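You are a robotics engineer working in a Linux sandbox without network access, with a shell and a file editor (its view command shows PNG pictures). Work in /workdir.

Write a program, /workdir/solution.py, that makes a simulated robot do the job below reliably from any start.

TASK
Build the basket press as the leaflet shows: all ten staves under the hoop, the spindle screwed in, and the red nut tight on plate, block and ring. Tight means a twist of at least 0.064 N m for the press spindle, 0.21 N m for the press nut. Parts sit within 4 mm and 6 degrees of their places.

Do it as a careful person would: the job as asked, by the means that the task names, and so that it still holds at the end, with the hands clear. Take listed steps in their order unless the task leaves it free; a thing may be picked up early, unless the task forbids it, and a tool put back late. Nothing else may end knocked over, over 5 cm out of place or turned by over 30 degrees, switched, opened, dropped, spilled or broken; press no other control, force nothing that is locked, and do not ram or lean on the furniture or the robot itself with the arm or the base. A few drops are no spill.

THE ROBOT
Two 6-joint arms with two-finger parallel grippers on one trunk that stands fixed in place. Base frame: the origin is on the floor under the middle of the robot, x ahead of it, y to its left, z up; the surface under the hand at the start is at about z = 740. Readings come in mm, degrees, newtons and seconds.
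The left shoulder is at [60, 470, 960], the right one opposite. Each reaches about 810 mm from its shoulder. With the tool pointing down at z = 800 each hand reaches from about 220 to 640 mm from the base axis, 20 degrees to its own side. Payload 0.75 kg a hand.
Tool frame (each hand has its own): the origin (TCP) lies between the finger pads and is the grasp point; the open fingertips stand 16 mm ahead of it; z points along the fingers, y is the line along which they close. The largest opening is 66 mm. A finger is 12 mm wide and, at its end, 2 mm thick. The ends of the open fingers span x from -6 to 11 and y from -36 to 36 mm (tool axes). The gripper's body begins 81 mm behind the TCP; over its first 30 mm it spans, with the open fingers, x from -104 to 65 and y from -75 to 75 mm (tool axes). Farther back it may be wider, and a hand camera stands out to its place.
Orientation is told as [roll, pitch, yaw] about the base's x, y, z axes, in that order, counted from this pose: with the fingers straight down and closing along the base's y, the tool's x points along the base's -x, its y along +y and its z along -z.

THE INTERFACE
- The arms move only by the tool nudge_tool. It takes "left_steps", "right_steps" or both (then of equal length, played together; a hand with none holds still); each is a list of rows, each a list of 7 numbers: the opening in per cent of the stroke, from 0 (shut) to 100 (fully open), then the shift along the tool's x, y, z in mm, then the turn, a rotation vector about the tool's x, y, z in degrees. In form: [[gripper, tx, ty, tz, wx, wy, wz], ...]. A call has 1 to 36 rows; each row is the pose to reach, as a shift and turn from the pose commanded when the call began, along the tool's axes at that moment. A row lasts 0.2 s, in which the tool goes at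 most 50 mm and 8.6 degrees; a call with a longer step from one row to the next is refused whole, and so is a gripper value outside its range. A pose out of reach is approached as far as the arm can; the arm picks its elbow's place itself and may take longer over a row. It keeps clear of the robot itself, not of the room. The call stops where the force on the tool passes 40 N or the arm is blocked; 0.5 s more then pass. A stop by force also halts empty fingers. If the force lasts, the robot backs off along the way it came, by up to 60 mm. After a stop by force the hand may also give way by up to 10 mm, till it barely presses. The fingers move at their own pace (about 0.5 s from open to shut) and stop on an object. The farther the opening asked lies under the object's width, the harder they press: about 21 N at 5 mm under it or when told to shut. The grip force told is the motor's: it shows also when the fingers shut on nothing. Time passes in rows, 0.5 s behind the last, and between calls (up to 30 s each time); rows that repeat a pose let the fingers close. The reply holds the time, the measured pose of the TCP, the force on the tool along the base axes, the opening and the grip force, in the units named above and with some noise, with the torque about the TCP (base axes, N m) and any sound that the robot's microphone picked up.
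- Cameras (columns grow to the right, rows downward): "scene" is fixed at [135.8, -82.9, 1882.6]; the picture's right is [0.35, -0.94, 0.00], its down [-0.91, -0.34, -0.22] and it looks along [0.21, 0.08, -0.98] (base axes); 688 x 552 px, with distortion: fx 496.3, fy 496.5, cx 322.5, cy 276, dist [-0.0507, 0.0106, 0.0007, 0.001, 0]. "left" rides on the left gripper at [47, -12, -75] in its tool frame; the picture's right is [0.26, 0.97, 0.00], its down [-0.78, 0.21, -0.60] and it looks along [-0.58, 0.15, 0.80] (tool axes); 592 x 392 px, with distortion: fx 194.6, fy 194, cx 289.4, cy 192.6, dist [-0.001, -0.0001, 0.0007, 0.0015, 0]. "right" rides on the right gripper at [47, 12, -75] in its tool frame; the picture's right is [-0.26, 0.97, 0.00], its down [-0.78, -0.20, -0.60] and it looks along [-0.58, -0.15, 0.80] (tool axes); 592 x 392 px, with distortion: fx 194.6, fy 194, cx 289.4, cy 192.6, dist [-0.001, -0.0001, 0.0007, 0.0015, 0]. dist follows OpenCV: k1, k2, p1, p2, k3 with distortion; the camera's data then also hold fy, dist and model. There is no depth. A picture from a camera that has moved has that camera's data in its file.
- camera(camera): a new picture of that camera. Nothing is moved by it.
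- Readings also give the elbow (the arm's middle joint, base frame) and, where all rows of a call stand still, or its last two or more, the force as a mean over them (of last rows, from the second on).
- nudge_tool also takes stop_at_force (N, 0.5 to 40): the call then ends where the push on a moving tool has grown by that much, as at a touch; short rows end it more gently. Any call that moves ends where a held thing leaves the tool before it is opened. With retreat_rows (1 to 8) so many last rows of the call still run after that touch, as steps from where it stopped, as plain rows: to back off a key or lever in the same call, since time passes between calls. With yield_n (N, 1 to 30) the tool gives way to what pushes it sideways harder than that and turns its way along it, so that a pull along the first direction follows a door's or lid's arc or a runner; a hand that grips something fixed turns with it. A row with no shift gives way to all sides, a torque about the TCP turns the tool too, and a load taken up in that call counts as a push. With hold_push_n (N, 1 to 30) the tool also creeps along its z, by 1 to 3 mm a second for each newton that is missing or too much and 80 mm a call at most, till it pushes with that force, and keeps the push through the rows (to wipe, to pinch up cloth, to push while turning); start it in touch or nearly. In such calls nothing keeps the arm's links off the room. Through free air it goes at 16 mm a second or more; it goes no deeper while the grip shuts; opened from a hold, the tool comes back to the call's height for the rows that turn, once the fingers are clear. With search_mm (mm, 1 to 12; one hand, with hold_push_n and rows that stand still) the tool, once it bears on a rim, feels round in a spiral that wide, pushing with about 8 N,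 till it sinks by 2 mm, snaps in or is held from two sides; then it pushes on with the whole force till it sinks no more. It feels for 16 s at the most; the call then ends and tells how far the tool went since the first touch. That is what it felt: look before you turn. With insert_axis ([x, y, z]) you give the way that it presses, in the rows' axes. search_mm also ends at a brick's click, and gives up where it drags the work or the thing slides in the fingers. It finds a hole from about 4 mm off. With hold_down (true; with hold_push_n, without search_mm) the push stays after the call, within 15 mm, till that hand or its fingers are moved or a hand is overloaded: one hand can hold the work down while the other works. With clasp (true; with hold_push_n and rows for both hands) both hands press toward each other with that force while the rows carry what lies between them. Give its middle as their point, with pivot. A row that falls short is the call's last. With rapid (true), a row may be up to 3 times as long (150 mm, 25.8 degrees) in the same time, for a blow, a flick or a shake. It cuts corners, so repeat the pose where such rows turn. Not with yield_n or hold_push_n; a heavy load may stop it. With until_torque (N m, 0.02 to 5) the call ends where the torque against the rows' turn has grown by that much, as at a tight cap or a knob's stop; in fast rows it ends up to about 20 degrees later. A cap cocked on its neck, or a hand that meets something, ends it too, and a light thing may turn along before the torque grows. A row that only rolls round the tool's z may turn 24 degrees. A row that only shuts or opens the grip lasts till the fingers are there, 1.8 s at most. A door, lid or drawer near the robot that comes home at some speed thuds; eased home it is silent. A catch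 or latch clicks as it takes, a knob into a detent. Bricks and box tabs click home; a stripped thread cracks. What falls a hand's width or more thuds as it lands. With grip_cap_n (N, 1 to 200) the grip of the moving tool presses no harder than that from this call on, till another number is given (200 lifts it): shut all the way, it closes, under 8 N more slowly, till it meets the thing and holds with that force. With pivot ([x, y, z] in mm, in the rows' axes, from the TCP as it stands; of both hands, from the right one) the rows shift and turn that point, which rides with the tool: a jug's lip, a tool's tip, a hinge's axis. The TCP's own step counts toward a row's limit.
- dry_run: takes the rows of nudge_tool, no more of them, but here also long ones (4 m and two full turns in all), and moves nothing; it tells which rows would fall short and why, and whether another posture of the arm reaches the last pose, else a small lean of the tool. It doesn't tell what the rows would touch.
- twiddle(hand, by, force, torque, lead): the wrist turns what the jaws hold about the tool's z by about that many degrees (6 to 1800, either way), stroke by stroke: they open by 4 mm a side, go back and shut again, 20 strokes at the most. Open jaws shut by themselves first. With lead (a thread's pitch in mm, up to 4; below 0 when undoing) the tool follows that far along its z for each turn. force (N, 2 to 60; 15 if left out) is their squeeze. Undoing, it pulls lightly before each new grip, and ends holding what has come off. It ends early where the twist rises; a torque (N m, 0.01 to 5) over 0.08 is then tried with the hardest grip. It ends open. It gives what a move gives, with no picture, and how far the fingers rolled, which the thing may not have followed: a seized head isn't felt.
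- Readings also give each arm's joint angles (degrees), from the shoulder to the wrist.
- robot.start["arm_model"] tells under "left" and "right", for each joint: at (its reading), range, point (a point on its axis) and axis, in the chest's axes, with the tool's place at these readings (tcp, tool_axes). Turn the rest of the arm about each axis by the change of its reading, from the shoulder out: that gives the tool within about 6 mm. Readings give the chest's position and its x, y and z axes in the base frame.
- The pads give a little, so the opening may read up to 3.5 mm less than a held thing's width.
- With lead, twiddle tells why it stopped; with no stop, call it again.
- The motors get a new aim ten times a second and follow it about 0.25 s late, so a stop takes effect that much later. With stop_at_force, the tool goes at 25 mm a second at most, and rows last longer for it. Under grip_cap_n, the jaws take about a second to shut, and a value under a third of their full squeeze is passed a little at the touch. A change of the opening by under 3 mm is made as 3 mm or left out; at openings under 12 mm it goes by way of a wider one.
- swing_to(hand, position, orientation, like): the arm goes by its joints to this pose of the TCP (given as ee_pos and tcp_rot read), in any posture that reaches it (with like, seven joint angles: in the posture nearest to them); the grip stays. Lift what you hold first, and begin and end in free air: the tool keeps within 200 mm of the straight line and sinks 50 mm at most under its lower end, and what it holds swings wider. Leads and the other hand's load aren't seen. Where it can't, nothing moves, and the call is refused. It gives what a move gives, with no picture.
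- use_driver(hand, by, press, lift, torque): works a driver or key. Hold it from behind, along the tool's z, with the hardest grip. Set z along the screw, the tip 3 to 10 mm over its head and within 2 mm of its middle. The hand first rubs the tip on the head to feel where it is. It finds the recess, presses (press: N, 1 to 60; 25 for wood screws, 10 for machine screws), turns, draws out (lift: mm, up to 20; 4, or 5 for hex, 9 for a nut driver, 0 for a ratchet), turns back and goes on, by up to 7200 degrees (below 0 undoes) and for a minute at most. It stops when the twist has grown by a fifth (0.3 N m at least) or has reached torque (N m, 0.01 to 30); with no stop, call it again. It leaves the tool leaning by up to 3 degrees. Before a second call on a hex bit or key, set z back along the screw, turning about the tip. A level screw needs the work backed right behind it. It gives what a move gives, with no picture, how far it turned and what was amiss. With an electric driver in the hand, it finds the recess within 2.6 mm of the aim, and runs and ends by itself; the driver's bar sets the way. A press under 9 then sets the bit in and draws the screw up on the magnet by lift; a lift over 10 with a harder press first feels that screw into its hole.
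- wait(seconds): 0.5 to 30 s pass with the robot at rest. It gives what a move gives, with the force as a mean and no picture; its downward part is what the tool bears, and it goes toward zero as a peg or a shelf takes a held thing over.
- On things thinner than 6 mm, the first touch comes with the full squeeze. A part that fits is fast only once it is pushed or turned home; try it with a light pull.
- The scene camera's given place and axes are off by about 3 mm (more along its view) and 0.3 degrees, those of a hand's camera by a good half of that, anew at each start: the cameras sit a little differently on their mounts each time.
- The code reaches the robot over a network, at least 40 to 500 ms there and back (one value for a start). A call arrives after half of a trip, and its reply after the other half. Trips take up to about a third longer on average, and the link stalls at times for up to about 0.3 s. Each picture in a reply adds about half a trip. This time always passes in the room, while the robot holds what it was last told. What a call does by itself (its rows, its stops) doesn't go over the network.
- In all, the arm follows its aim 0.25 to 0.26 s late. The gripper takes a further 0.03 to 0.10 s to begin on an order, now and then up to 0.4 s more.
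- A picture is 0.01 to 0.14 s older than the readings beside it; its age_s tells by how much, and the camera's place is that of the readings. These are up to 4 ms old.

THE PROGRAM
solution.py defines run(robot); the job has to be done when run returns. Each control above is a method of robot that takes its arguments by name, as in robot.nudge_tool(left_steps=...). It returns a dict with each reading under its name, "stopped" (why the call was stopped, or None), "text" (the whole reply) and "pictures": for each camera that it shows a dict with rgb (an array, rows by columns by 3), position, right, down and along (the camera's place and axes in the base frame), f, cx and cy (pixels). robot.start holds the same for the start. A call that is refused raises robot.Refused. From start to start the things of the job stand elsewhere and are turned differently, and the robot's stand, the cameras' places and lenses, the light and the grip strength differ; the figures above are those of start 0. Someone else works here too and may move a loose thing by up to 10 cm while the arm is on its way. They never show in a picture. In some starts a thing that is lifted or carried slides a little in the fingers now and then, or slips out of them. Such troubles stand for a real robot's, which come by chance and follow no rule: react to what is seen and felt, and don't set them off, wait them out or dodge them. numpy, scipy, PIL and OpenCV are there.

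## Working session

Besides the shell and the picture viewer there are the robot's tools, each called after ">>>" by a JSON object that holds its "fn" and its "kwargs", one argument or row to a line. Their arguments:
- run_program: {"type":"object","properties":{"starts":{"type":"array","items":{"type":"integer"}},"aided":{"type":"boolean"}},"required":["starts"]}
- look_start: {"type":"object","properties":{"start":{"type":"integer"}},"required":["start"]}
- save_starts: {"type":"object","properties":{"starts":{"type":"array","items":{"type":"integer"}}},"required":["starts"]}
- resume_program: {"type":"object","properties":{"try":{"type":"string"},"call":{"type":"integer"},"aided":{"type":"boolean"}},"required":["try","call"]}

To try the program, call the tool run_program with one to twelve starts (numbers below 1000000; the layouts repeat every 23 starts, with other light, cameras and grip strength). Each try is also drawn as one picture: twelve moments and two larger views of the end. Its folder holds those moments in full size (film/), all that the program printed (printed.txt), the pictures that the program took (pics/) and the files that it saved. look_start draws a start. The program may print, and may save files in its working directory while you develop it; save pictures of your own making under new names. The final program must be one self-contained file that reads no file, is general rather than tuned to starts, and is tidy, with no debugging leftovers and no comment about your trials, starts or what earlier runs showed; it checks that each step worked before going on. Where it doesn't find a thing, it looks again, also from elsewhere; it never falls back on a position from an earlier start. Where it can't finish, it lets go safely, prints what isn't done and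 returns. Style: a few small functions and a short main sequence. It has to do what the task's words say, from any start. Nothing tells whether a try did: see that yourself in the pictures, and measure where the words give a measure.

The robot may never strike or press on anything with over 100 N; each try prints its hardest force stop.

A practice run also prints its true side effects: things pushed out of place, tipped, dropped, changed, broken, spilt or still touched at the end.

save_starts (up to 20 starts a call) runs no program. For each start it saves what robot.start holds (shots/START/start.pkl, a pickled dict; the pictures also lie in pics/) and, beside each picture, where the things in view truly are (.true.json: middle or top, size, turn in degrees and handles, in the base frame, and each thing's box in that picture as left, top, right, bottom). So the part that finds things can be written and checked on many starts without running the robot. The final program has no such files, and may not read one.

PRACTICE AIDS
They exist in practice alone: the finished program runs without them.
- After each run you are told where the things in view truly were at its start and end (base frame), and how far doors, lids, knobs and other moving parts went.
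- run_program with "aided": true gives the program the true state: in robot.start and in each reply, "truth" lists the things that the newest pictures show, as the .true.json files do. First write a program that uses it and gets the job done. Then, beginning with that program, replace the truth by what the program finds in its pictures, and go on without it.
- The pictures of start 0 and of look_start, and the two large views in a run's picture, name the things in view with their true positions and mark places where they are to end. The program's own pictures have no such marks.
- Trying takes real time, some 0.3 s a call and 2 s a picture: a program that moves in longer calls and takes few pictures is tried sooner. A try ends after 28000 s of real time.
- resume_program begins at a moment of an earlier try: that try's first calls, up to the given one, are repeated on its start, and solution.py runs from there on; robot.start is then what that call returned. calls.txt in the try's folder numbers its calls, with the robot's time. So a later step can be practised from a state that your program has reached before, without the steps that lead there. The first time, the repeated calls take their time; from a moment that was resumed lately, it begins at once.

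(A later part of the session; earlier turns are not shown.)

```bash
cd /workdir; wc -l src/*.py; cat src/a_geometry.py src/b_models.py
```

```text
   224 src/a_geometry.py
    84 src/b_models.py
   376 src/c_vision.py
   184 src/d_robot.py
   273 src/e_plan.py
    56 src/e_travel.py
    98 src/f_fallen.py
   158 src/f_survey.py
   244 src/g_handle.py
    89 src/g_install.py
    92 src/g_recover.py
   156 src/h_screw.py
   102 src/i_main.py
  2136 total
"""Builds the basket press: ten staves, hoop, spindle, plate, block, ring and nut.

Every part has a small solid model. A Kalman filter fits the models' edges to the
pictures and so learns both where things are and how each arm errs. A planner picks
hand, grip and path against the same models. Units: mm, radians, newtons.
"""
from collections import defaultdict, namedtuple
from contextlib import suppress
from functools import lru_cache
from itertools import islice, pairwise, product

import cv2
import numpy as np
from numpy import cos, pi, radians, sin
from numpy.linalg import norm
from scipy.fft import fft2, ifft2
from scipy.ndimage import gaussian_filter
from scipy.optimize import least_squares
from scipy.spatial import ConvexHull
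from scipy.spatial.transform import Rotation

# ---------------------------------------------------------------- poses and kinematics

UP = np.array([0, 0, 1.])
DOWNWARD = np.diag([-1., 1, -1])
SHOULDER = {'left': np.array([60., 470, 960]), 'right': np.array([60., -470, 960])}
JOINT_SIGN = {'left': np.array([-1., 1, 1, -1, 1, -1]), 'right': np.ones(6)}
JOINT_AXIS = [2, 1, 1, 2, 1, 2]
JOINT_OFFSET = [(0, 0, 0), (0, 0, 0), (59.55, 0, 300), (0, 0, 200), (0, 0, 100), (0, 0, 105)]
JOINT_LOW, JOINT_HIGH = radians([-120, -80, 26, -150, 10, -162]), radians([120, 67, 160, 150, 120, 162])
HAND_LENGTH = 199.75


def rot(axis, angle):
    c, s = cos(angle), sin(angle)
    return np.array([[[1, 0, 0], [0, c, -s], [0, s, c]], [[c, 0, s], [0, 1, 0], [-s, 0, c]],
                     [[c, -s, 0], [s, c, 0], [0, 0, 1]]][axis], float)


def pose(R=None, p=(0, 0, 0)):
    T = np.eye(4)
    T[:3, 3] = p
    if R is not None:
        T[:3, :3] = R
    return T


def flat(x, y, z, yaw=0.):
    return pose(rot(2, yaw), (x, y, z))


def twist(x):
    return pose(cv2.Rodrigues(np.array(x[3:], float))[0], x[:3])


def inv(T):
    return pose(T[:3, :3].T, -T[:3, :3].T @ T[:3, 3])


def tf(T, points):
    return np.asarray(points) @ T[:3, :3].T + T[:3, 3]


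def shifted(T, by):
    return pose(T[:3, :3], T[:3, 3] + by)


def rotvec(R):
    return Rotation.from_matrix(R).as_rotvec()


def unit(v):
    return v / norm(v)


def heading(v):
    return np.arctan2(v[1], v[0])


def blend(A, B, s):
    turn = twist(np.r_[0, 0, 0, s * rotvec(A[:3, :3].T @ B[:3, :3])])
    return shifted(A @ turn, s * (B[:3, 3] - A[:3, 3]))


def leaning(azimuth, tilt, roll=0.):
    """Tool axes for fingers that lean by tilt from straight down toward azimuth."""
    return rot(2, azimuth) @ rot(1, -tilt) @ DOWNWARD @ rot(2, roll)


def frames(side, q):
    """The six joint frames and, last, the tool frame."""
    out = [pose(p=SHOULDER[side])]
    for axis, offset, angle in zip(JOINT_AXIS, JOINT_OFFSET, q):
        out.append(out[-1] @ pose(rot(axis, angle), offset))
    return out[1:] + [out[-1] @ pose(p=(0, 0, HAND_LENGTH - 105))]


def fk(side, q):
    return frames(side, q)[-1]


def jacobian(side, q, point=None):
    chain = frames(side, q)
    point = chain[-1][:3, 3] if point is None else point
    axes = np.array([f[:3, a] for f, a in zip(chain, JOINT_AXIS)])
    return np.c_[np.cross(axes, point - np.array([f[:3, 3] for f in chain[:6]])), axes].T


def ik(side, T):
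    """Joint angles for a tool pose, with elbow up and wrist bent forward; None if out of reach."""
    wrist = T[:3, 3] - HAND_LENGTH * T[:3, 2] - SHOULDER[side]
    upper, kink = norm(JOINT_OFFSET[2]), np.arctan2(JOINT_OFFSET[2][0], 300)
    c = (wrist @ wrist - upper ** 2 - 300 ** 2) / (600 * upper)
    if abs(c) > 1:
        return None
    bend = np.arccos(c)
    lift = np.arctan2(norm(wrist[:2]), wrist[2]) - np.arctan2(300 * sin(bend), upper + 300 * c) - kink
    M = (rot(2, heading(wrist)) @ rot(1, lift + bend + kink)).T @ T[:3, :3]
    return np.array([heading(wrist), lift, bend + kink, heading(M[:, 2]), np.arccos(np.clip(M[2, 2], -1, 1)),
                     np.arctan2(M[2, 1], -M[2, 0])])


def gravity_load(side, q):
    """The torque of the arm's weight on each joint, in units of hand weight times metres."""
    chain = frames(side, q)
    load = np.zeros(6)
    for joints, centre, mass in ((2, chain[2][:3, 3], .87), (4, chain[4][:3, 3], 1.73), (6, tf(chain[5], (-21, 0, 0)), 1)):
        for j in range(joints):
            lever, axis = centre - chain[j][:3, 3], chain[j][:3, JOINT_AXIS[j]]
            load[j] += mass * (lever[0] * axis[1] - lever[1] * axis[0]) / 1000
    return load


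# ---------------------------------------------------------------- solids

def line_points(a, b, spacing):
    return np.linspace(a, b, int(norm(np.subtract(b, a)) / spacing) + 2)


def circle_points(radius, z, n):
    a = np.linspace(0, 2 * pi, n + 1)
    return np.c_[radius * cos(a), radius * sin(a), np.full(n + 1, z)]


class Hull:
    """A convex solid. Its edges are polylines that may show in a picture."""

    def __init__(self, corners, edges=()):
        hull = ConvexHull(corners)
        self.planes, self.lines = np.unique(hull.equations.round(5), axis=0), list(edges)
        ends = [hull.points[np.intersect1d(hull.simplices[i], hull.simplices[j])]
                for i, around in enumerate(hull.neighbors) for j in around
                if i < j and hull.equations[i, :3] @ hull.equations[j, :3] < .9999]
        self.cloud = np.vstack([line_points(a, b, 5) for a, b in ends])

    def distance(self, points):
        return (points @ self.planes[:, :3].T + self.planes[:, 3]).max(1)

    def hides(self, eye, points, pad):
        rate = (points - eye) @ self.planes[:, :3].T + 1e-9
        t = (pad - self.planes[:, :3] @ eye - self.planes[:, 3]) / rate
        return np.where(rate < 0, t, 0).max(1).clip(0) < np.where(rate > 0, t, 1).min(1).clip(None, 1)

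    def edges(self, eye):
        return self.lines


def box(xs, ys, zs, bevel=None, T=np.eye(4)):
    """A box; with a bevel given, its edges are looked for in pictures, that far inside."""
    edges = []
    if bevel is not None:
        inner = tf(T, list(product(*[(a + bevel, b - bevel) for a, b in (xs, ys, zs)])))
        edges = [inner[[i, i + step]] for step in (1, 2, 4) for i in range(8) if not i & step]
    return Hull(tf(T, list(product(xs, ys, zs))), edges)


class Tube:
    """A cylinder along the z of T, with a bore. Rims are its circles (radius, z) that show."""

    def __init__(self, radius, bottom, top, bore=0., rims=None, sides=True, T=np.eye(4)):
        self.radius, self.bottom, self.top, self.bore, self.sides = radius, bottom, top, bore, sides
        self.T, self.back = T, inv(T)
        radii = [radius, bore] if bore else [radius]
        self.rims = list(product(radii, (bottom, top))) if rims is None else rims
        levels = np.linspace(bottom, top, int((top - bottom) / 12) + 2)
        self.cloud = tf(T, np.vstack([circle_points(r, z, int(r) + 6) for r in radii for z in levels]))

    def distance(self, points):
        x, y, z = tf(self.back, points).T
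        r = np.hypot(x, y)
        return np.max([r - self.radius, (self.bore or -1e3) - r, z - self.top, self.bottom - z], axis=0)

    def hides(self, eye, points, pad):
        eye = tf(self.back, eye)
        d = tf(self.back, points) - eye + 1e-9
        a, b = (d[:, :2] ** 2).sum(1), d[:, :2] @ eye[:2]
        root = np.sqrt((b * b - a * (eye[:2] @ eye[:2] - (self.radius + pad) ** 2)).clip(0))
        low, high = np.sort([(z - eye[2]) / d[:, 2] for z in (self.bottom - pad, self.top + pad)], axis=0)
        t0, t1 = np.maximum(low, (-b - root) / a).clip(0), np.minimum(high, (-b + root) / a).clip(None, 1)
        widest = np.maximum(*[norm(eye[:2] + t[:, None] * d[:, :2], axis=1) for t in (t0, t1)])
        return (t0 < t1) & (widest > self.bore - pad)

    def edges(self, eye):
        eye = tf(self.back, eye)
        lines = [circle_points(r, z, 72) for r, z in self.rims]
        if self.sides and norm(eye[:2]) > self.radius:
            spread = np.arccos(self.radius / norm(eye[:2]))
            for a in heading(eye) + np.array([spread, -spread]):
                lines.append([(self.radius * cos(a), self.radius * sin(a), z) for z in (self.bottom, self.top)])
        return [tf(self.T, line) for line in lines]


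class Body:
    """Solids that move as one."""

    def __init__(self, *solids):
        self.solids = solids
        self.cloud = np.vstack([s.cloud for s in solids])
        self.low, self.high = self.cloud.min(0), self.cloud.max(0)
        self.middle, self.radius = (self.low + self.high) / 2, norm(self.high - self.low) / 2

    def distance(self, points, limit):
        points = points[((points > self.low - limit) & (points < self.high + limit)).all(1)]
        return min(limit, *(s.distance(points).min() for s in self.solids)) if len(points) else limit
# ---------------------------------------------------------------- the parts (origin: middle of the foot)

TABLE = 740.
FLOOR, COLLAR = 42., 60.          # heights above the table of the base's floor and of its pocket mouths
POCKET_RADIUS = 56.6
POCKETS = [flat(0, 0, 0, radians(a)) @ flat(POCKET_RADIUS, 0, FLOOR, pi / 2) for a in range(0, 360, 36)]
SLOTS = [flat(x, y, 10) for y in (-40, 40) for x in (-84, -42, 0, 42, 84)]


def outline(xs, ys, z, T=np.eye(4)):
    corners = tf(T, [(xs[0], ys[0], z), (xs[1], ys[0], z), (xs[1], ys[1], z), (xs[0], ys[1], z)])
    return [corners[[i - 1, i]] for i in range(4)]


def base_body():
    marks = outline((-85.5, -72.1), (-27.9, 27.9), FLOOR)
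    for pocket in POCKETS:
        marks += outline((-15.07, 15.07), (-6.45, 6.45), COLLAR - FLOOR, pocket)
    return Body(Tube(92, 0, FLOOR, rims=[(5, FLOOR)], sides=False),
                Tube(100, 30, 58.5, 94.2, rims=[(100, 58.5), (94.2, 58.5)], sides=False),
                Tube(69, FLOOR, COLLAR, 47.5, rims=[], sides=False),
                Hull(list(product((-118, -90), (-5, 5), (33, 51))), marks),
                *[box((85, 110), (-13, 13), (0, 10), T=flat(0, 0, 0, radians(a))) for a in (0, 120, 240)])


def rack_body():
    dividers = [[(x + d, y - 5.8, 28), (x + d, y + 5.8, 28)] for x, d, y in product((-63, -21, 21, 63), (-6, 6), (-40, 40))]
    return Body(Hull(list(product((-112, 112), (-65, 65), (0, 9))), dividers), box((-112, 112), (-65, 65), (0, 10), 0),
                *[box((-107.5, 107.5), (y - 4.1, y + 4.1), (10, 28), 0) for y in (-50, -30, 30, 50)])


def stave_body():
    loops = [outline((-14 + d, 14 - d), (-5 + d, 5 - d), z) for d, z in ((2.3, 0), (.15, 2.8), (.15, 97.2), (2.3, 100))]
    uprights = [np.array([low[0], high[0]]) for low, high in zip(loops[1], loops[2])]
    return Body(Hull(np.vstack(sum(loops, [])), sum(loops, uprights)))


def nut_body():
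    across = pose(rot(1, pi / 2), (0, 0, 17.5))
    wings = [Tube(5, a, b, rims=[], T=across) for a, b in ((-40, -15), (15, 40))]
    balls = [Tube(7.3, a, b, rims=[], sides=False, T=across) for a, b in ((-53, -39), (39, 53))]
    return Body(Tube(15, 0, 26, 7, rims=[(14.7, .3), (15, 24.5), (13.6, 26), (7, 26)]), *wings, *balls)


def leaflet_body(left=208):
    face = np.array([(0, left, 0), (0, -208, 0), (145, -208, 265), (145, left, 265)])
    return Body(Hull(np.r_[face, face * (0, 1, 0) + (200, 0, 0)], [face[[i - 1, i]] for i in range(4)]))


BODIES = {
    'base': base_body(),
    'leaflet': leaflet_body(),
    'rack': rack_body(),
    'stave': stave_body(),
    'hoop': Body(Tube(68.2, 0, 19, 64.5, rims=[(68.1, 0), (68.1, 19)]), Tube(68.2, 15, 19, 52.4, rims=[(52.4, 19)], sides=False)),
    'holder': Body(box((-31.5, 31.5), (-31.5, 31.5), (0, 6), 0), Tube(19.5, 6, 40, 8.5, rims=[(19.5, 6), (19.5, 40), (8.5, 40)])),
    'spindle': Body(Tube(4, 0, 9, rims=[(4, 0)]), Tube(6.85, 9, 72, rims=[(6.85, 9)]), Tube(6.6, 72, 142, rims=[]),
                    Tube(5, 142, 146, rims=[(4.5, 146)], sides=False)),
    'plate': Body(Tube(46, 0, 12, 7.5, rims=[(46, 0), (46, 12)]), Tube(20.8, 12, 88, 7.5, rims=[(20.8, 12), (20.8, 86), (18.8, 88), (7.3, 88)])),
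    'block': Body(Tube(26, 0, 22, 7.6, rims=[(25.6, .3), (25.4, 21.6), (8.3, 21.6)])),
    'ring': Body(Tube(18, 0, 10, 7.8, rims=[(17.8, .2), (17.6, 9.8), (9.8, 10), (7.8, 1)])),
    'nut': nut_body(),
}

# ---------------------------------------------------------------- the robot's shape

PAD, TIP = (-4, 10), 16           # the ends of the fingers along the tool's x and z
FINGER = np.array([*product(PAD, (0, 2.5), [TIP + .5]), (21, 2, -38), (21, 19, -38), *product((-23, 24), (2, 26), [-57])])
PALM = Body(box((-28, 28), (-78, 78), (-102, -69)), box((-109, -25), (-27, 27), (-135, -77)),
            box((25, 69), (-34, 34), (-108, -68)), box((-32, 32), (-40, 40), (-225, -100)))
FOREARM = Body(box((-32, 32), (-36, 36), (-20, 300)))
UPPER_ARM = Body(box((-35, 75), (-45, 45), (0, 330)))


@lru_cache(None)
def fingers(opening):
    knuckle = np.array(list(product((-25, 29), (2, 27), (-70, -48))))
    return Body(*[Hull((part + (0, opening / 2, 0)) * (1, s, 1)) for part in (FINGER, knuckle) for s in (1, -1)])


def arm_bodies(side, q, opening, tool=None):
    chain = frames(side, q)
    tool = chain[-1] if tool is None else tool
    return [(fingers(round(opening)), tool), (PALM, tool), (FOREARM, chain[2]), (UPPER_ARM, chain[1])]
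```

```bash
cd /workdir; cat src/d_robot.py
```

```text
# ---------------------------------------------------------------- the robot

OPEN, EMPTY = 66., 4.             # the widest opening, and one that holds nothing


class Trouble(Exception):
    """A step did not go as planned."""


def sag(side, q):
    """How far each joint hangs off its command, and the half width of its friction band around that."""
    middle = radians(gravity_load(side, q) * [0, .79, .52, 4.3, 3.3, 8])
    return middle, radians([.16, .27, .38, .18, .3, .18]) + [0, .5 * abs(middle[1]), 0, 0, 0, 0]


class Arm:
    """Commands one arm so that its soft joints come to rest at the readings that are wanted."""

    def __init__(self, cell, side):
        self.cell, self.side, self.held, self.opening = cell, side, None, OPEN
        start = cell.robot.start
        self.link = Linkage(cell.belief, side, np.zeros(6))
        self.read(start)
        self.mount = inv(self.told(start)) @ camera_pose(start['pictures'][side])
        self.camera = Frame(cell.belief)
        self.camera.put(self.mount, (1, 1, 1.5, .12, .12, .12), self.link)
        self.guess_aim()

    @property
    def q(self):
        return self.link.q

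    def told(self, reply):
        turn = Rotation.from_euler('xyz', reply[self.side + '_tcp_rot'], degrees=True)
        return pose(turn.as_matrix() @ DOWNWARD, reply[self.side + '_ee_pos'])

    def read(self, reply):
        """Takes in the readings; the tool's pose sharpens the rounded joint angles."""
        q = radians(np.delete(reply[self.side + '_joint angles'], 2)) * JOINT_SIGN[self.side]
        T, F = self.told(reply), fk(self.side, q)
        weight = np.r_[[1 / 130] * 3, 1, 1, 1]
        A, miss = jacobian(self.side, q) * weight[:, None], np.r_[T[:3, 3] - F[:3, 3], rotvec(T[:3, :3] @ F[:3, :3].T)]
        self.link.note(q + np.linalg.solve(A.T @ A + np.eye(6), A.T @ (miss * weight)))
        self.width, self.force = reply[self.side + '_gripper_width'], np.array(reply[self.side + '_contact_force'])
        self.torque = reply[self.side + '_wrist_torque']

    def guess_aim(self):
        self.aim, self.play = self.q - sag(self.side, self.q)[0], np.zeros(6)

    def send(self, poses):
        """Commands these poses in turn."""
        for i in range(0, len(poses), 36):
            rows = [inv(fk(self.side, self.aim)) @ T for T in poses[i:i + 36]]
            rows = [[self.opening / OPEN * 100, *T[:3, 3].tolist(), *np.degrees(rotvec(T[:3, :3])).round(5).tolist()]
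                    for T in rows]
            reply = self.cell.nudge(self.side, rows)
            self.aim = ik(self.side, poses[i + len(rows) - 1])
            if self.aim is None or reply['stopped'] or 'out of reach' in reply['text']:
                self.guess_aim()
            if self.held and self.width < EMPTY:
                raise Trouble(f'the {self.held.kind} slipped from the fingers')
            if reply['stopped']:
                raise Trouble(reply['stopped'])

    def grip(self, opening):
        self.opening = min(opening, OPEN)
        self.send([fk(self.side, self.aim)] * 3)

    def shift(self, by):
        """Shifts the command alone, to take back a push."""
        if norm(by) > 2:
            self.send([shifted(fk(self.side, self.aim), by)])

    def follow(self, path):
        """Passes these joint readings, each joint led by its friction in the way that it moves."""
        before, play, poses = self.q, self.play, [fk(self.side, self.aim)]
        for last, q in zip([before, *path], path):
            middle, band = sag(self.side, q)
            play = np.clip(play + 10 * (q - last), -band, band)
            A, B = poses[-1], fk(self.side, q - middle + play)
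            n = int(max(norm(B[:3, 3] - A[:3, 3]) / 45, norm(rotvec(A[:3, :3].T @ B[:3, :3])) / .14)) + 1
            poses += [blend(A, B, (i + 1) / n) for i in range(n)]
        self.send(poses[1:])
        self.play = np.where(abs(self.q - before) > .008, play, np.clip(self.aim + middle - self.q, -band, band))

    def trace(self, poses):
        """Takes the tool through these true poses."""
        path = [self.link.nearest(T) for T in poses]
        if any(q is None for q in path):
            raise Trouble(f'a place is out of the {self.side} arm\'s reach')
        self.follow(path)

    def line(self, T, step=10):
        A = self.link.pose()
        n = int(max(norm(T[:3, 3] - A[:3, 3]) / step, norm(rotvec(A[:3, :3].T @ T[:3, :3])) / .06)) + 1
        self.trace([blend(A, T, (i + 1) / n) for i in range(n)])

    def slide(self, point, shift):
        """Moves a point that rides with the hand by a small shift, without turning the command."""
        before, aim, play, rng = self.q, self.aim, self.play, np.random.default_rng(0)
        effect = jacobian(self.side, before, point)[:3]
        cause, band = np.linalg.inv(jacobian(self.side, aim))[:, :3], sag(self.side, before)[1]
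        poses, gone = [fk(self.side, aim)], np.zeros(3)
        for move in np.linspace(gone, shift, int(norm(shift) / 3) + 3)[1:]:
            best = want = move - gone
            for spread in (6, 3, 1.5, .7, .3, .1):
                shifts = np.r_[[best, 0 * best], best + rng.normal(size=(300, 3)) * spread]
                led = shifts @ cause.T + play
                result = (led - np.clip(led, -band, band)) @ effect.T
                i = ((((result - want) * [1, 1, .4]) ** 2).sum(1) + .002 * ((shifts - want) ** 2).sum(1)).argmin()
                best = shifts[i]
            gone, play = gone + result[i], np.clip(led[i], -band, band)
            poses.append(shifted(poses[-1], best))
        self.send(poses[1:])
        moved, led = self.q - before, self.aim - aim
        self.play = np.where((abs(moved) > .0015) & (moved * led > 0), np.sign(moved) * band,
                             np.clip(self.play + led - moved, -band, band))

    def settle(self, point, goal, tolerance=.5):
        """Brings a point, given in the tool's frame, to the goal, going by the readings."""
        for _ in range(3):
            at = tf(self.link.pose(), point)
            if norm((goal - at) * [1, 1, .4]) > tolerance:
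                self.slide(at, goal - at)


class Cell:
    """The robot, the things on its table, and what is known about them."""

    def __init__(self, robot):
        self.robot, self.belief, self.things, self.fitted, self.fences = robot, Belief(), [], [], []
        self.arms = [Arm(self, side) for side in SHOULDER]
        self.overhead = Frame(self.belief)
        self.overhead.put(camera_pose(robot.start['pictures']['scene']), (2.5, 2.5, 5, .25, .25, .25))
        self.work, self.failed_grips, self.rng = None, [], np.random.default_rng(0)
        for kind in ('base', 'leaflet', 'rack', 'hoop', 'plate', 'nut', 'holder', 'block', 'ring'):
            self.add(kind)
        for slot in SLOTS:
            self.add('stave', self.the('rack'), slot, 18)
        self.add('spindle', self.the('holder'), flat(0, 0, 6), 34)

    def other(self, arm):
        return self.arms[arm is self.arms[0]]

    def add(self, kind, parent=None, local=NOWHERE, depth=0.):
        """A new thing: far away until it is found, or in its place in a parent."""
        thing = Thing(self.belief, kind)
        thing.put(local, np.multiply(IN_SEAT[kind], .5), parent)
        thing.depth = depth
        self.things.append(thing)

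    def every(self, kind):
        return [thing for thing in self.things if thing.kind == kind]

    def the(self, kind):
        return self.every(kind)[0]

    def kit(self, thing):
        return [thing] + [t for t in self.things if t.parent is thing]

    def standing(self):
        return [t for t in self.things if not isinstance(t.parent, Linkage)]

    def landmarks(self):
        return [t for t in self.standing() if t.kind != 'leaflet']

    def nudge(self, side, rows):
        try:
            reply = self.robot.nudge_tool(**{side + '_steps': rows})
        except self.robot.Refused as refusal:
            raise Trouble(f'a move was refused: {refusal}') from refusal
        for arm in self.arms:
            arm.read(reply)
        return reply

    def view(self, arm=None, picture=None):
        """A new picture from that arm's camera, or from the scene camera."""
        if picture is None:
            name = arm.side if arm else 'scene'
            picture = self.robot.camera(camera=name)['pictures'][name]
            q = ik(arm.side, camera_pose(picture) @ inv(arm.mount)) if arm else None
            if q is not None and abs(q - arm.q).max() < .1:
                arm.link.note(q)
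        return View(picture, arm.camera if arm else self.overhead, self.things, {a.link: (a.q, a.width) for a in self.arms})
```

```bash
cd /workdir; cat src/e_plan.py src/e_travel.py
```

```text
# ---------------------------------------------------------------- free space

ROOMY = 18.                       # the least gap kept while swinging
REST = {side: ik(side, pose(leaning(0, 0), (270, y, 1090))) for side, y in (('left', 400), ('right', -400))}


def joint_path(stops):
    """Even steps through these joint readings, none of which takes the hand much over 30 mm."""
    reached = np.cumsum([0, *norm(np.diff(stops, axis=0) * [650, 650, 500, 260, 300, 230], axis=1) + 1e-6])
    at = np.linspace(0, reached[-1], int(reached[-1] / 30) + 2)[1:]
    return np.array([np.interp(at, reached, angles) for angles in np.transpose(stops)]).T


class Space:
    """What one arm has to keep clear of: things, fences, and the other arm as it stands or in the postures given."""

    def __init__(self, cell, arm, postures=None, without=(), loaded=True):
        self.arm, other = arm, cell.other(arm)
        solids = [(t.body, t.pose(), 0) for t in cell.things if t is not arm.held and t not in without]
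        solids += [(b, T, 0) for b, T in cell.fences]
        for q in [other.q] if postures is None else postures:
            solids += [(b, T, 12) for b, T in arm_bodies(other.side, q, other.opening, other.link.pose(q))]
        self.solids = [(b, inv(T), tf(T, b.cloud), pad) for b, T, pad in solids]
        self.centres = np.array([tf(T, b.middle) for b, T, _ in solids])
        self.radii = np.array([b.radius + pad for b, _, pad in solids])
        self.load = [(arm.held.body, arm.held.local())] if arm.held and loaded else []

    def gap(self, q, opening, gap=ROOMY):
        """The least gap at these joint readings, up to the one given."""
        tool = self.arm.link.pose(q)
        for body, T in arm_bodies(self.arm.side, q, opening, tool) + [(b, tool @ T) for b, T in self.load]:
            cloud, back = tf(T, body.cloud), inv(T)
            gap = min(gap, cloud[:, 2].min() - TABLE)
            for i in np.flatnonzero(norm(self.centres - tf(T, body.middle), axis=1) < self.radii + body.radius + gap):
                other, to_other, points, pad = self.solids[i]
                gap = min(other.distance(tf(to_other, cloud), gap + pad), body.distance(tf(back, points), gap + pad)) - pad
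        return gap

    def way_out(self, T, opening, shortest=36):
        """The straight shift that takes the hand from T into the open with most room to spare, or None."""
        q = self.arm.link.solve(T)
        if q is None:
            return None
        floor, home = min(self.gap(q, opening) - .7, 4), heading(SHOULDER[self.arm.side] - T[:3, 3])
        ways = [UP, -T[:3, 2]] + [rot(2, home + radians(a)) @ rot(1, radians(t)) @ UP
                                  for t, a in product((25, 55, 80), (0, 50, -50, 100, -100, 180))]
        best, least = None, np.inf
        for k, way in enumerate(ways):
            cost = 60. * (k > 1)
            for length in (6, 12, 24, 36, 50, 65, 80, 100, 120, 145):
                q = self.arm.link.solve(shifted(T, length * way))
                gap = -np.inf if q is None else self.gap(q, opening)
                cost += (ROOMY - gap) ** 2 + 10
                if gap < floor or cost > least:
                    break
                total = cost + 20 * (ROOMY - gap) ** 2
                if gap > 9 and length >= shortest and total < least:
                    best, least = length * way, total
        return best

    def crowding(self, path, floor, limit):
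        """What a path costs for its length and for gaps that don't grow from floor at its ends up to 40 mm."""
        cost = len(path) / 4
        for i, q in enumerate(path):
            need = min(floor + 4 * min(i, len(path) - 1 - i), 40)
            gap = self.gap(q, self.arm.width, need)
            cost += (need - gap) ** 2 / max(gap, 1)
            if gap < min(floor, 4) or cost > limit:
                return np.inf
        return cost

    def righted(self, q):
        """The readings with the wrist turned so that the load hangs upright, as far as the wrist allows."""
        T = self.arm.link.pose(q) @ pose(p=(0, 0, -HAND_LENGTH))
        axis = np.cross((T @ self.load[0][1])[:3, 2], UP)
        for share in (1, .7, .4):
            R = Rotation.from_rotvec(share * axis).as_matrix() @ T[:3, :3]
            level = self.arm.link.solve(pose(R, T[:3, 3] + HAND_LENGTH * R[:, 2]))
            if level is not None and abs(level - q).max() < 1.2:
                return level
        return q

    def route(self, a, b):
        """Joint readings that lead through free air from a to b, or None. An upright load is kept so."""
        upright = self.load and all((self.arm.link.pose(q) @ self.load[0][1])[2, 2] > .95 for q in (a, b))
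        floor = min(self.gap(q, self.arm.width) for q in (a, b)) - 1.5
        raised, rest = np.array([0, -1., 0, 0, 0, 0]), REST[self.arm.side]
        best, least = None, np.inf
        for via, (i, j) in product(([], [rest]), sorted(product((0, .15, .35), repeat=2), key=sum)):
            path = joint_path([a, a + i * raised, *via, b + j * raised, b])
            if upright:
                path = joint_path([a, *map(self.righted, path[2:-2:3]), b])
            cost = self.crowding(path, floor, least)
            best, least = (path, cost) if cost < least else (best, least)
            if least < len(path) / 4 + 2:
                break
        return best


# ---------------------------------------------------------------- grips

Grip = namedtuple('Grip', 'tool width spread cost')


def pinch(azimuth, tilt, low, level, y=0.):
    """Tool pose whose finger ends reach down to low and lie squarely on the part's axis at the height level."""
    slope, rise, R = np.tan(abs(tilt)) + 1e-6, level - low, leaning(azimuth, tilt)
    behind, ahead = min(rise * slope, 14), np.clip(min(rise / slope, 14 / cos(tilt) - rise * slope), 0, 14)
    forward = np.copysign(1, tilt) * np.array([cos(azimuth), sin(azimuth), 0])
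    return pose(R, (0, y, low) - forward * (ahead - behind) / 2 - R @ (PAD[int(tilt >= 0)], 0, TIP))


def family(width, spread, low, level, cost=0., azimuth=0, y=0., tilts=range(-60, 81, 10)):
    """Grips that differ in tilt; a positive tilt keeps the camera under the fingers, where it sees the part."""
    return [Grip(pinch(radians(azimuth), radians(t), low, level, y), width, spread, cost + ((t - 20) / 25) ** 2 + 2 * (t < 0))
            for t in tilts]


def lying(width, spread, thickness, places, roll=0):
    """Grips from above on a long part that lies on its side, at these places along it."""
    low = max(thickness - 20, 3)
    return [Grip(flat(0, 0, z, radians(roll)) @ pose(rot(1, -pi / 2), (thickness / 2, 0, 0))
                 @ pinch(azimuth, radians(lean) * -cos(azimuth), low, (low + thickness) / 2), width, spread,
                 k + azimuth + ((lean - 20) / 15) ** 2)
            for (k, z), azimuth, lean in product(enumerate(places), (0, pi), range(0, 51, 10))]


GRIPS = {
    'stave': [g for low, level, cost in ((78, 89, 0), (86, 93, 1), (90, 95, 3))
              for g in family(10, 20, low, level, cost) + family(28, 36, low, level, cost + 1, 90)]
    + [g for azimuth in (72, 108) for g in family(29.5, 38, 82, 90, 20, azimuth, tilts=range(40, 81, 10))],
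    'hoop': [g for y in (60.3, -60.3) for g in family(16, 26, 3, 15, y=y)],
    'spindle': family(13.4, 30, 118, 132, tilts=range(0, 81, 10)),
    'plate': family(41.6, 56, 62, 75) + family(41.6, 56, 73, 81, 1),
    'block': family(52, OPEN, 5, 13),
    'ring': family(36, 50, 3, 7),
    'nut': [g for a in range(-40, 41, 20) for g in family(30, 44, 5, 14, (a / 40) ** 2, a, tilts=range(-20, 71, 10))],
}
PASSING_GRIPS = family(13.4, 30, 58, 68, -6, tilts=(70, 80))      # these leave the spindle's top to the other hand
FALLEN_GRIPS = {'stave': lying(10, 24, 28, (88, 72, 55)) + [g for s in (42, 35) for g in lying(28, s, 10, (88, 72, 55), 90)],
                'spindle': lying(13.4, 30, 13.4, (128, 100, 63))}


def evenly(count):
    """Angles round the circle, each at no cost."""
    return {2 * pi * i / count: 0 for i in range(count)}


def symmetries(kind):
    """The turns after which a part looks as before."""
    turns = [flat(0, 0, 0, angle) for angle in evenly(2 if kind in ('stave', 'nut') else 24)]
    return turns + [T @ pose(rot(0, pi), (0, 0, 100)) for T in turns if kind == 'stave']


# ---------------------------------------------------------------- choosing hand and grip

class Seat(namedtuple('Seat', 'parent local angles mouth drops sweep', defaults=[0])):
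    """A place for a part, at local on parent or on the table, that takes it at any of the angles (at their cost).

    The part meets it from the height mouth on, may be let go at one of the heights drops,
    and is given a first clockwise sweep if it is to be screwed.
    """

    def pose(self, height=0., angle=0.):
        return (self.parent.pose() if self.parent else np.eye(4)) @ self.local @ flat(0, 0, height, angle)

    def height(self, thing):
        return (inv(self.pose()) @ thing.pose())[2, 3]

    def under(self, thing):
        """Whether the thing is down on this seat."""
        return norm((inv(self.pose()) @ thing.pose())[:3, 3] * (.6, .6, 1)) < 4.5 and thing.upright()


End = namedtuple('End', 'cost choice poses')
Plan = namedtuple('Plan', 'cost arm grip take give')
CLEAR_RAY = rot(1, radians(-13)) @ UP      # where a hand camera looks past its fingers
HOVER = 14.                       # how high over the mouth a part arrives


def strain(q):
    """How awkward a posture is: elbow nearly straight, wrist nearly straight, a joint near its stop, or the arm near the trunk."""
    if q is None or (q < JOINT_LOW).any() or (q > JOINT_HIGH).any():
        return np.inf
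    near = np.maximum(radians(20) - np.minimum(q - JOINT_LOW, JOINT_HIGH - q), 0)
    return (near ** 3).sum() / radians(8) ** 3 + (q[3] / radians(70)) ** 2 + (max(abs(q[0]) - radians(70), 0) / radians(2.5)) ** 2


def cramp(gap):
    return np.inf if gap < 1.2 else (max(0, 7 - gap) / 2) ** 2


def takes(things, grip):
    for thing in things:
        T = thing.pose()
        for turn in symmetries(thing.kind):
            tool = T @ turn @ grip.tool
            if tool[2, 2] < .1:
                yield End(0, (thing, turn @ grip.tool), [tool, shifted(tool, (thing.depth + 8) * UP)])


def gives(seat, grip):
    T = seat.pose()
    for (angle, cost), drop in product(seat.angles.items(), seat.drops):
        swept = [(drop, angle - share * seat.sweep) for share in (.25, .5, .75, 1) if seat.sweep]
        poses = [T @ flat(0, 0, *stage) @ grip.tool for stage in [(drop, angle), (seat.mouth + HOVER, angle), *swept]]
        yield End(cost + (drop - seat.drops[0]) / 5, (angle, drop), poses)


def rated(arm, ends):
    """The ends within reach, with their strain added, the easiest first."""
    bias = inv(arm.link.pose(REST[arm.side])) @ fk(arm.side, REST[arm.side])
    ends = [e._replace(cost=e.cost + max(strain(ik(arm.side, T @ bias)) for T in e.poses)) for e in ends]
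    return sorted((e for e in ends if e.cost < np.inf), key=lambda e: e.cost)


def roomiest(space, grip, ends, limit):
    """Of rated ends the best once the gaps count too; its cost is infinite if none stays under limit."""
    best = End(np.inf, None, [])
    for end in ends:
        if end.cost >= min(limit, best.cost):
            break
        postures = [space.arm.link.solve(T) for T in end.poses]
        if all(q is not None for q in postures):
            cost = end.cost + cramp(min(space.gap(q, grip.spread) for q in postures))
            if cost < min(limit, best.cost) and space.way_out(end.poses[0], grip.spread) is not None:
                best = end._replace(cost=cost)
    return best


def choose(cell, things, seat, grips, arms):
    """The best plan to take one of the things and put it on the seat. Either may be left out."""
    free, options = [End(0, None, [])], []
    for arm, grip in product(arms, grips):
        giving = rated(arm, gives(seat, grip)) if seat else free
        taking = giving and (rated(arm, takes(things, grip)) if things else free)
        if taking:
            options.append(Plan(grip.cost + taking[0].cost + giving[0].cost, arm, grip, taking, giving))
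    best, spaces = Plan(60., None, None, None, None), {}
    for arm in arms:
        other = cell.other(arm)
        parked = [REST[other.side]]
        spaces[arm] = Space(cell, arm, None if other.held else parked), Space(cell, arm, parked, things)
    for bound, arm, grip, taking, giving in sorted(options, key=lambda plan: plan.cost):
        if bound >= best.cost:
            break
        room = best.cost - grip.cost
        give = roomiest(spaces[arm][1], grip, giving, room - taking[0].cost) if seat else free[0]
        take = roomiest(spaces[arm][0], grip, taking, room - give.cost) if things else free[0]
        if take.cost + give.cost < room:
            best = Plan(grip.cost + take.cost + give.cost, arm, grip, take, give)
    return best


def viewpoints(space, target, distances, rolls=(0,)):
    """Easy postures in the open from which the arm's camera looks at the target."""
    arm = space.arm
    for turn, tilt, distance, roll in product(range(-45, 46, 15), (15, 35, 55, 70), distances, rolls):
        R = leaning(heading(target - SHOULDER[arm.side]) + radians(turn), radians(tilt), radians(roll))
        q = arm.link.solve(pose(R, target - R @ (distance * CLEAR_RAY + arm.mount[:3, 3])))
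        if strain(q) < 6 and space.gap(q, OPEN, 30) > 29:
            yield q


def vantage(cell, arm, things, postures=None):
    """The posture in which the arm's camera sees most edges of the things, or None."""
    view = cell.view(arm, cell.robot.start['pictures'][arm.side])

    def seen(q):
        view.stances[arm.link] = q, OPEN
        return sum(np.sqrt(len(view.visible(thing, view.eye(), view.occluders())[0])) for thing in things)

    return max(viewpoints(Space(cell, arm, postures), things[0].middle(), (200, 260, 340, 450)), key=seen, default=None)
# ---------------------------------------------------------------- moving through free air

def leave(cell, arm):
    """Draws the hand out into the open, unless it is there."""
    space, T = Space(cell, arm), arm.link.pose()
    if space.gap(arm.q, arm.width) < ROOMY - 5:
        out = space.way_out(T, arm.width)
        say('  leave', arm.side, out)  #dbg
        if out is None:
            arm.slide(T[:3, 3], 45 * UP)
        else:
            arm.line(shifted(T, out), 15)


def travel(cell, arm, q):
    if abs(q - arm.q).max() > .04:
        leave(cell, arm)
        path = Space(cell, arm).route(arm.q, q)
        if path is None:
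            raise Trouble(f'no free way for the {arm.side} arm')
        arm.follow(path)


def park(cell, arm):
    travel(cell, arm, REST[arm.side])
    if not arm.held and arm.opening < OPEN:
        arm.grip(OPEN)


def approach(cell, arm, T, shortest):
    """Swings the hand to where a straight move leads to T. Returns the direction back from there."""
    out = Space(cell, arm).way_out(T, arm.width, shortest)
    say('  approach', arm.side, out)  #dbg
    if out is None:
        raise Trouble(f'no room for the {arm.side} hand')
    travel(cell, arm, arm.link.solve(shifted(T, out)))
    return unit(out)


def post(cell, arm, things, postures=None):
    """Sends a free hand to where it can watch the things, clear of the other arm's postures. Returns it in a list."""
    q = None if arm.held else vantage(cell, arm, things, postures)
    if q is None or Space(cell, arm).route(arm.q, q) is None:
        return []
    travel(cell, arm, q)
    return [arm]


def inspect(cell, things):
    """A close picture of the things, in a list, from the nearest free hand that can get one."""
    for arm in cell.arms:
        park(cell, arm)
    for arm in sorted(cell.arms, key=lambda arm: norm(things[0].pose()[:3, 3] - SHOULDER[arm.side])):
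        if post(cell, arm, things):
            return [cell.view(arm)]
    return []
```

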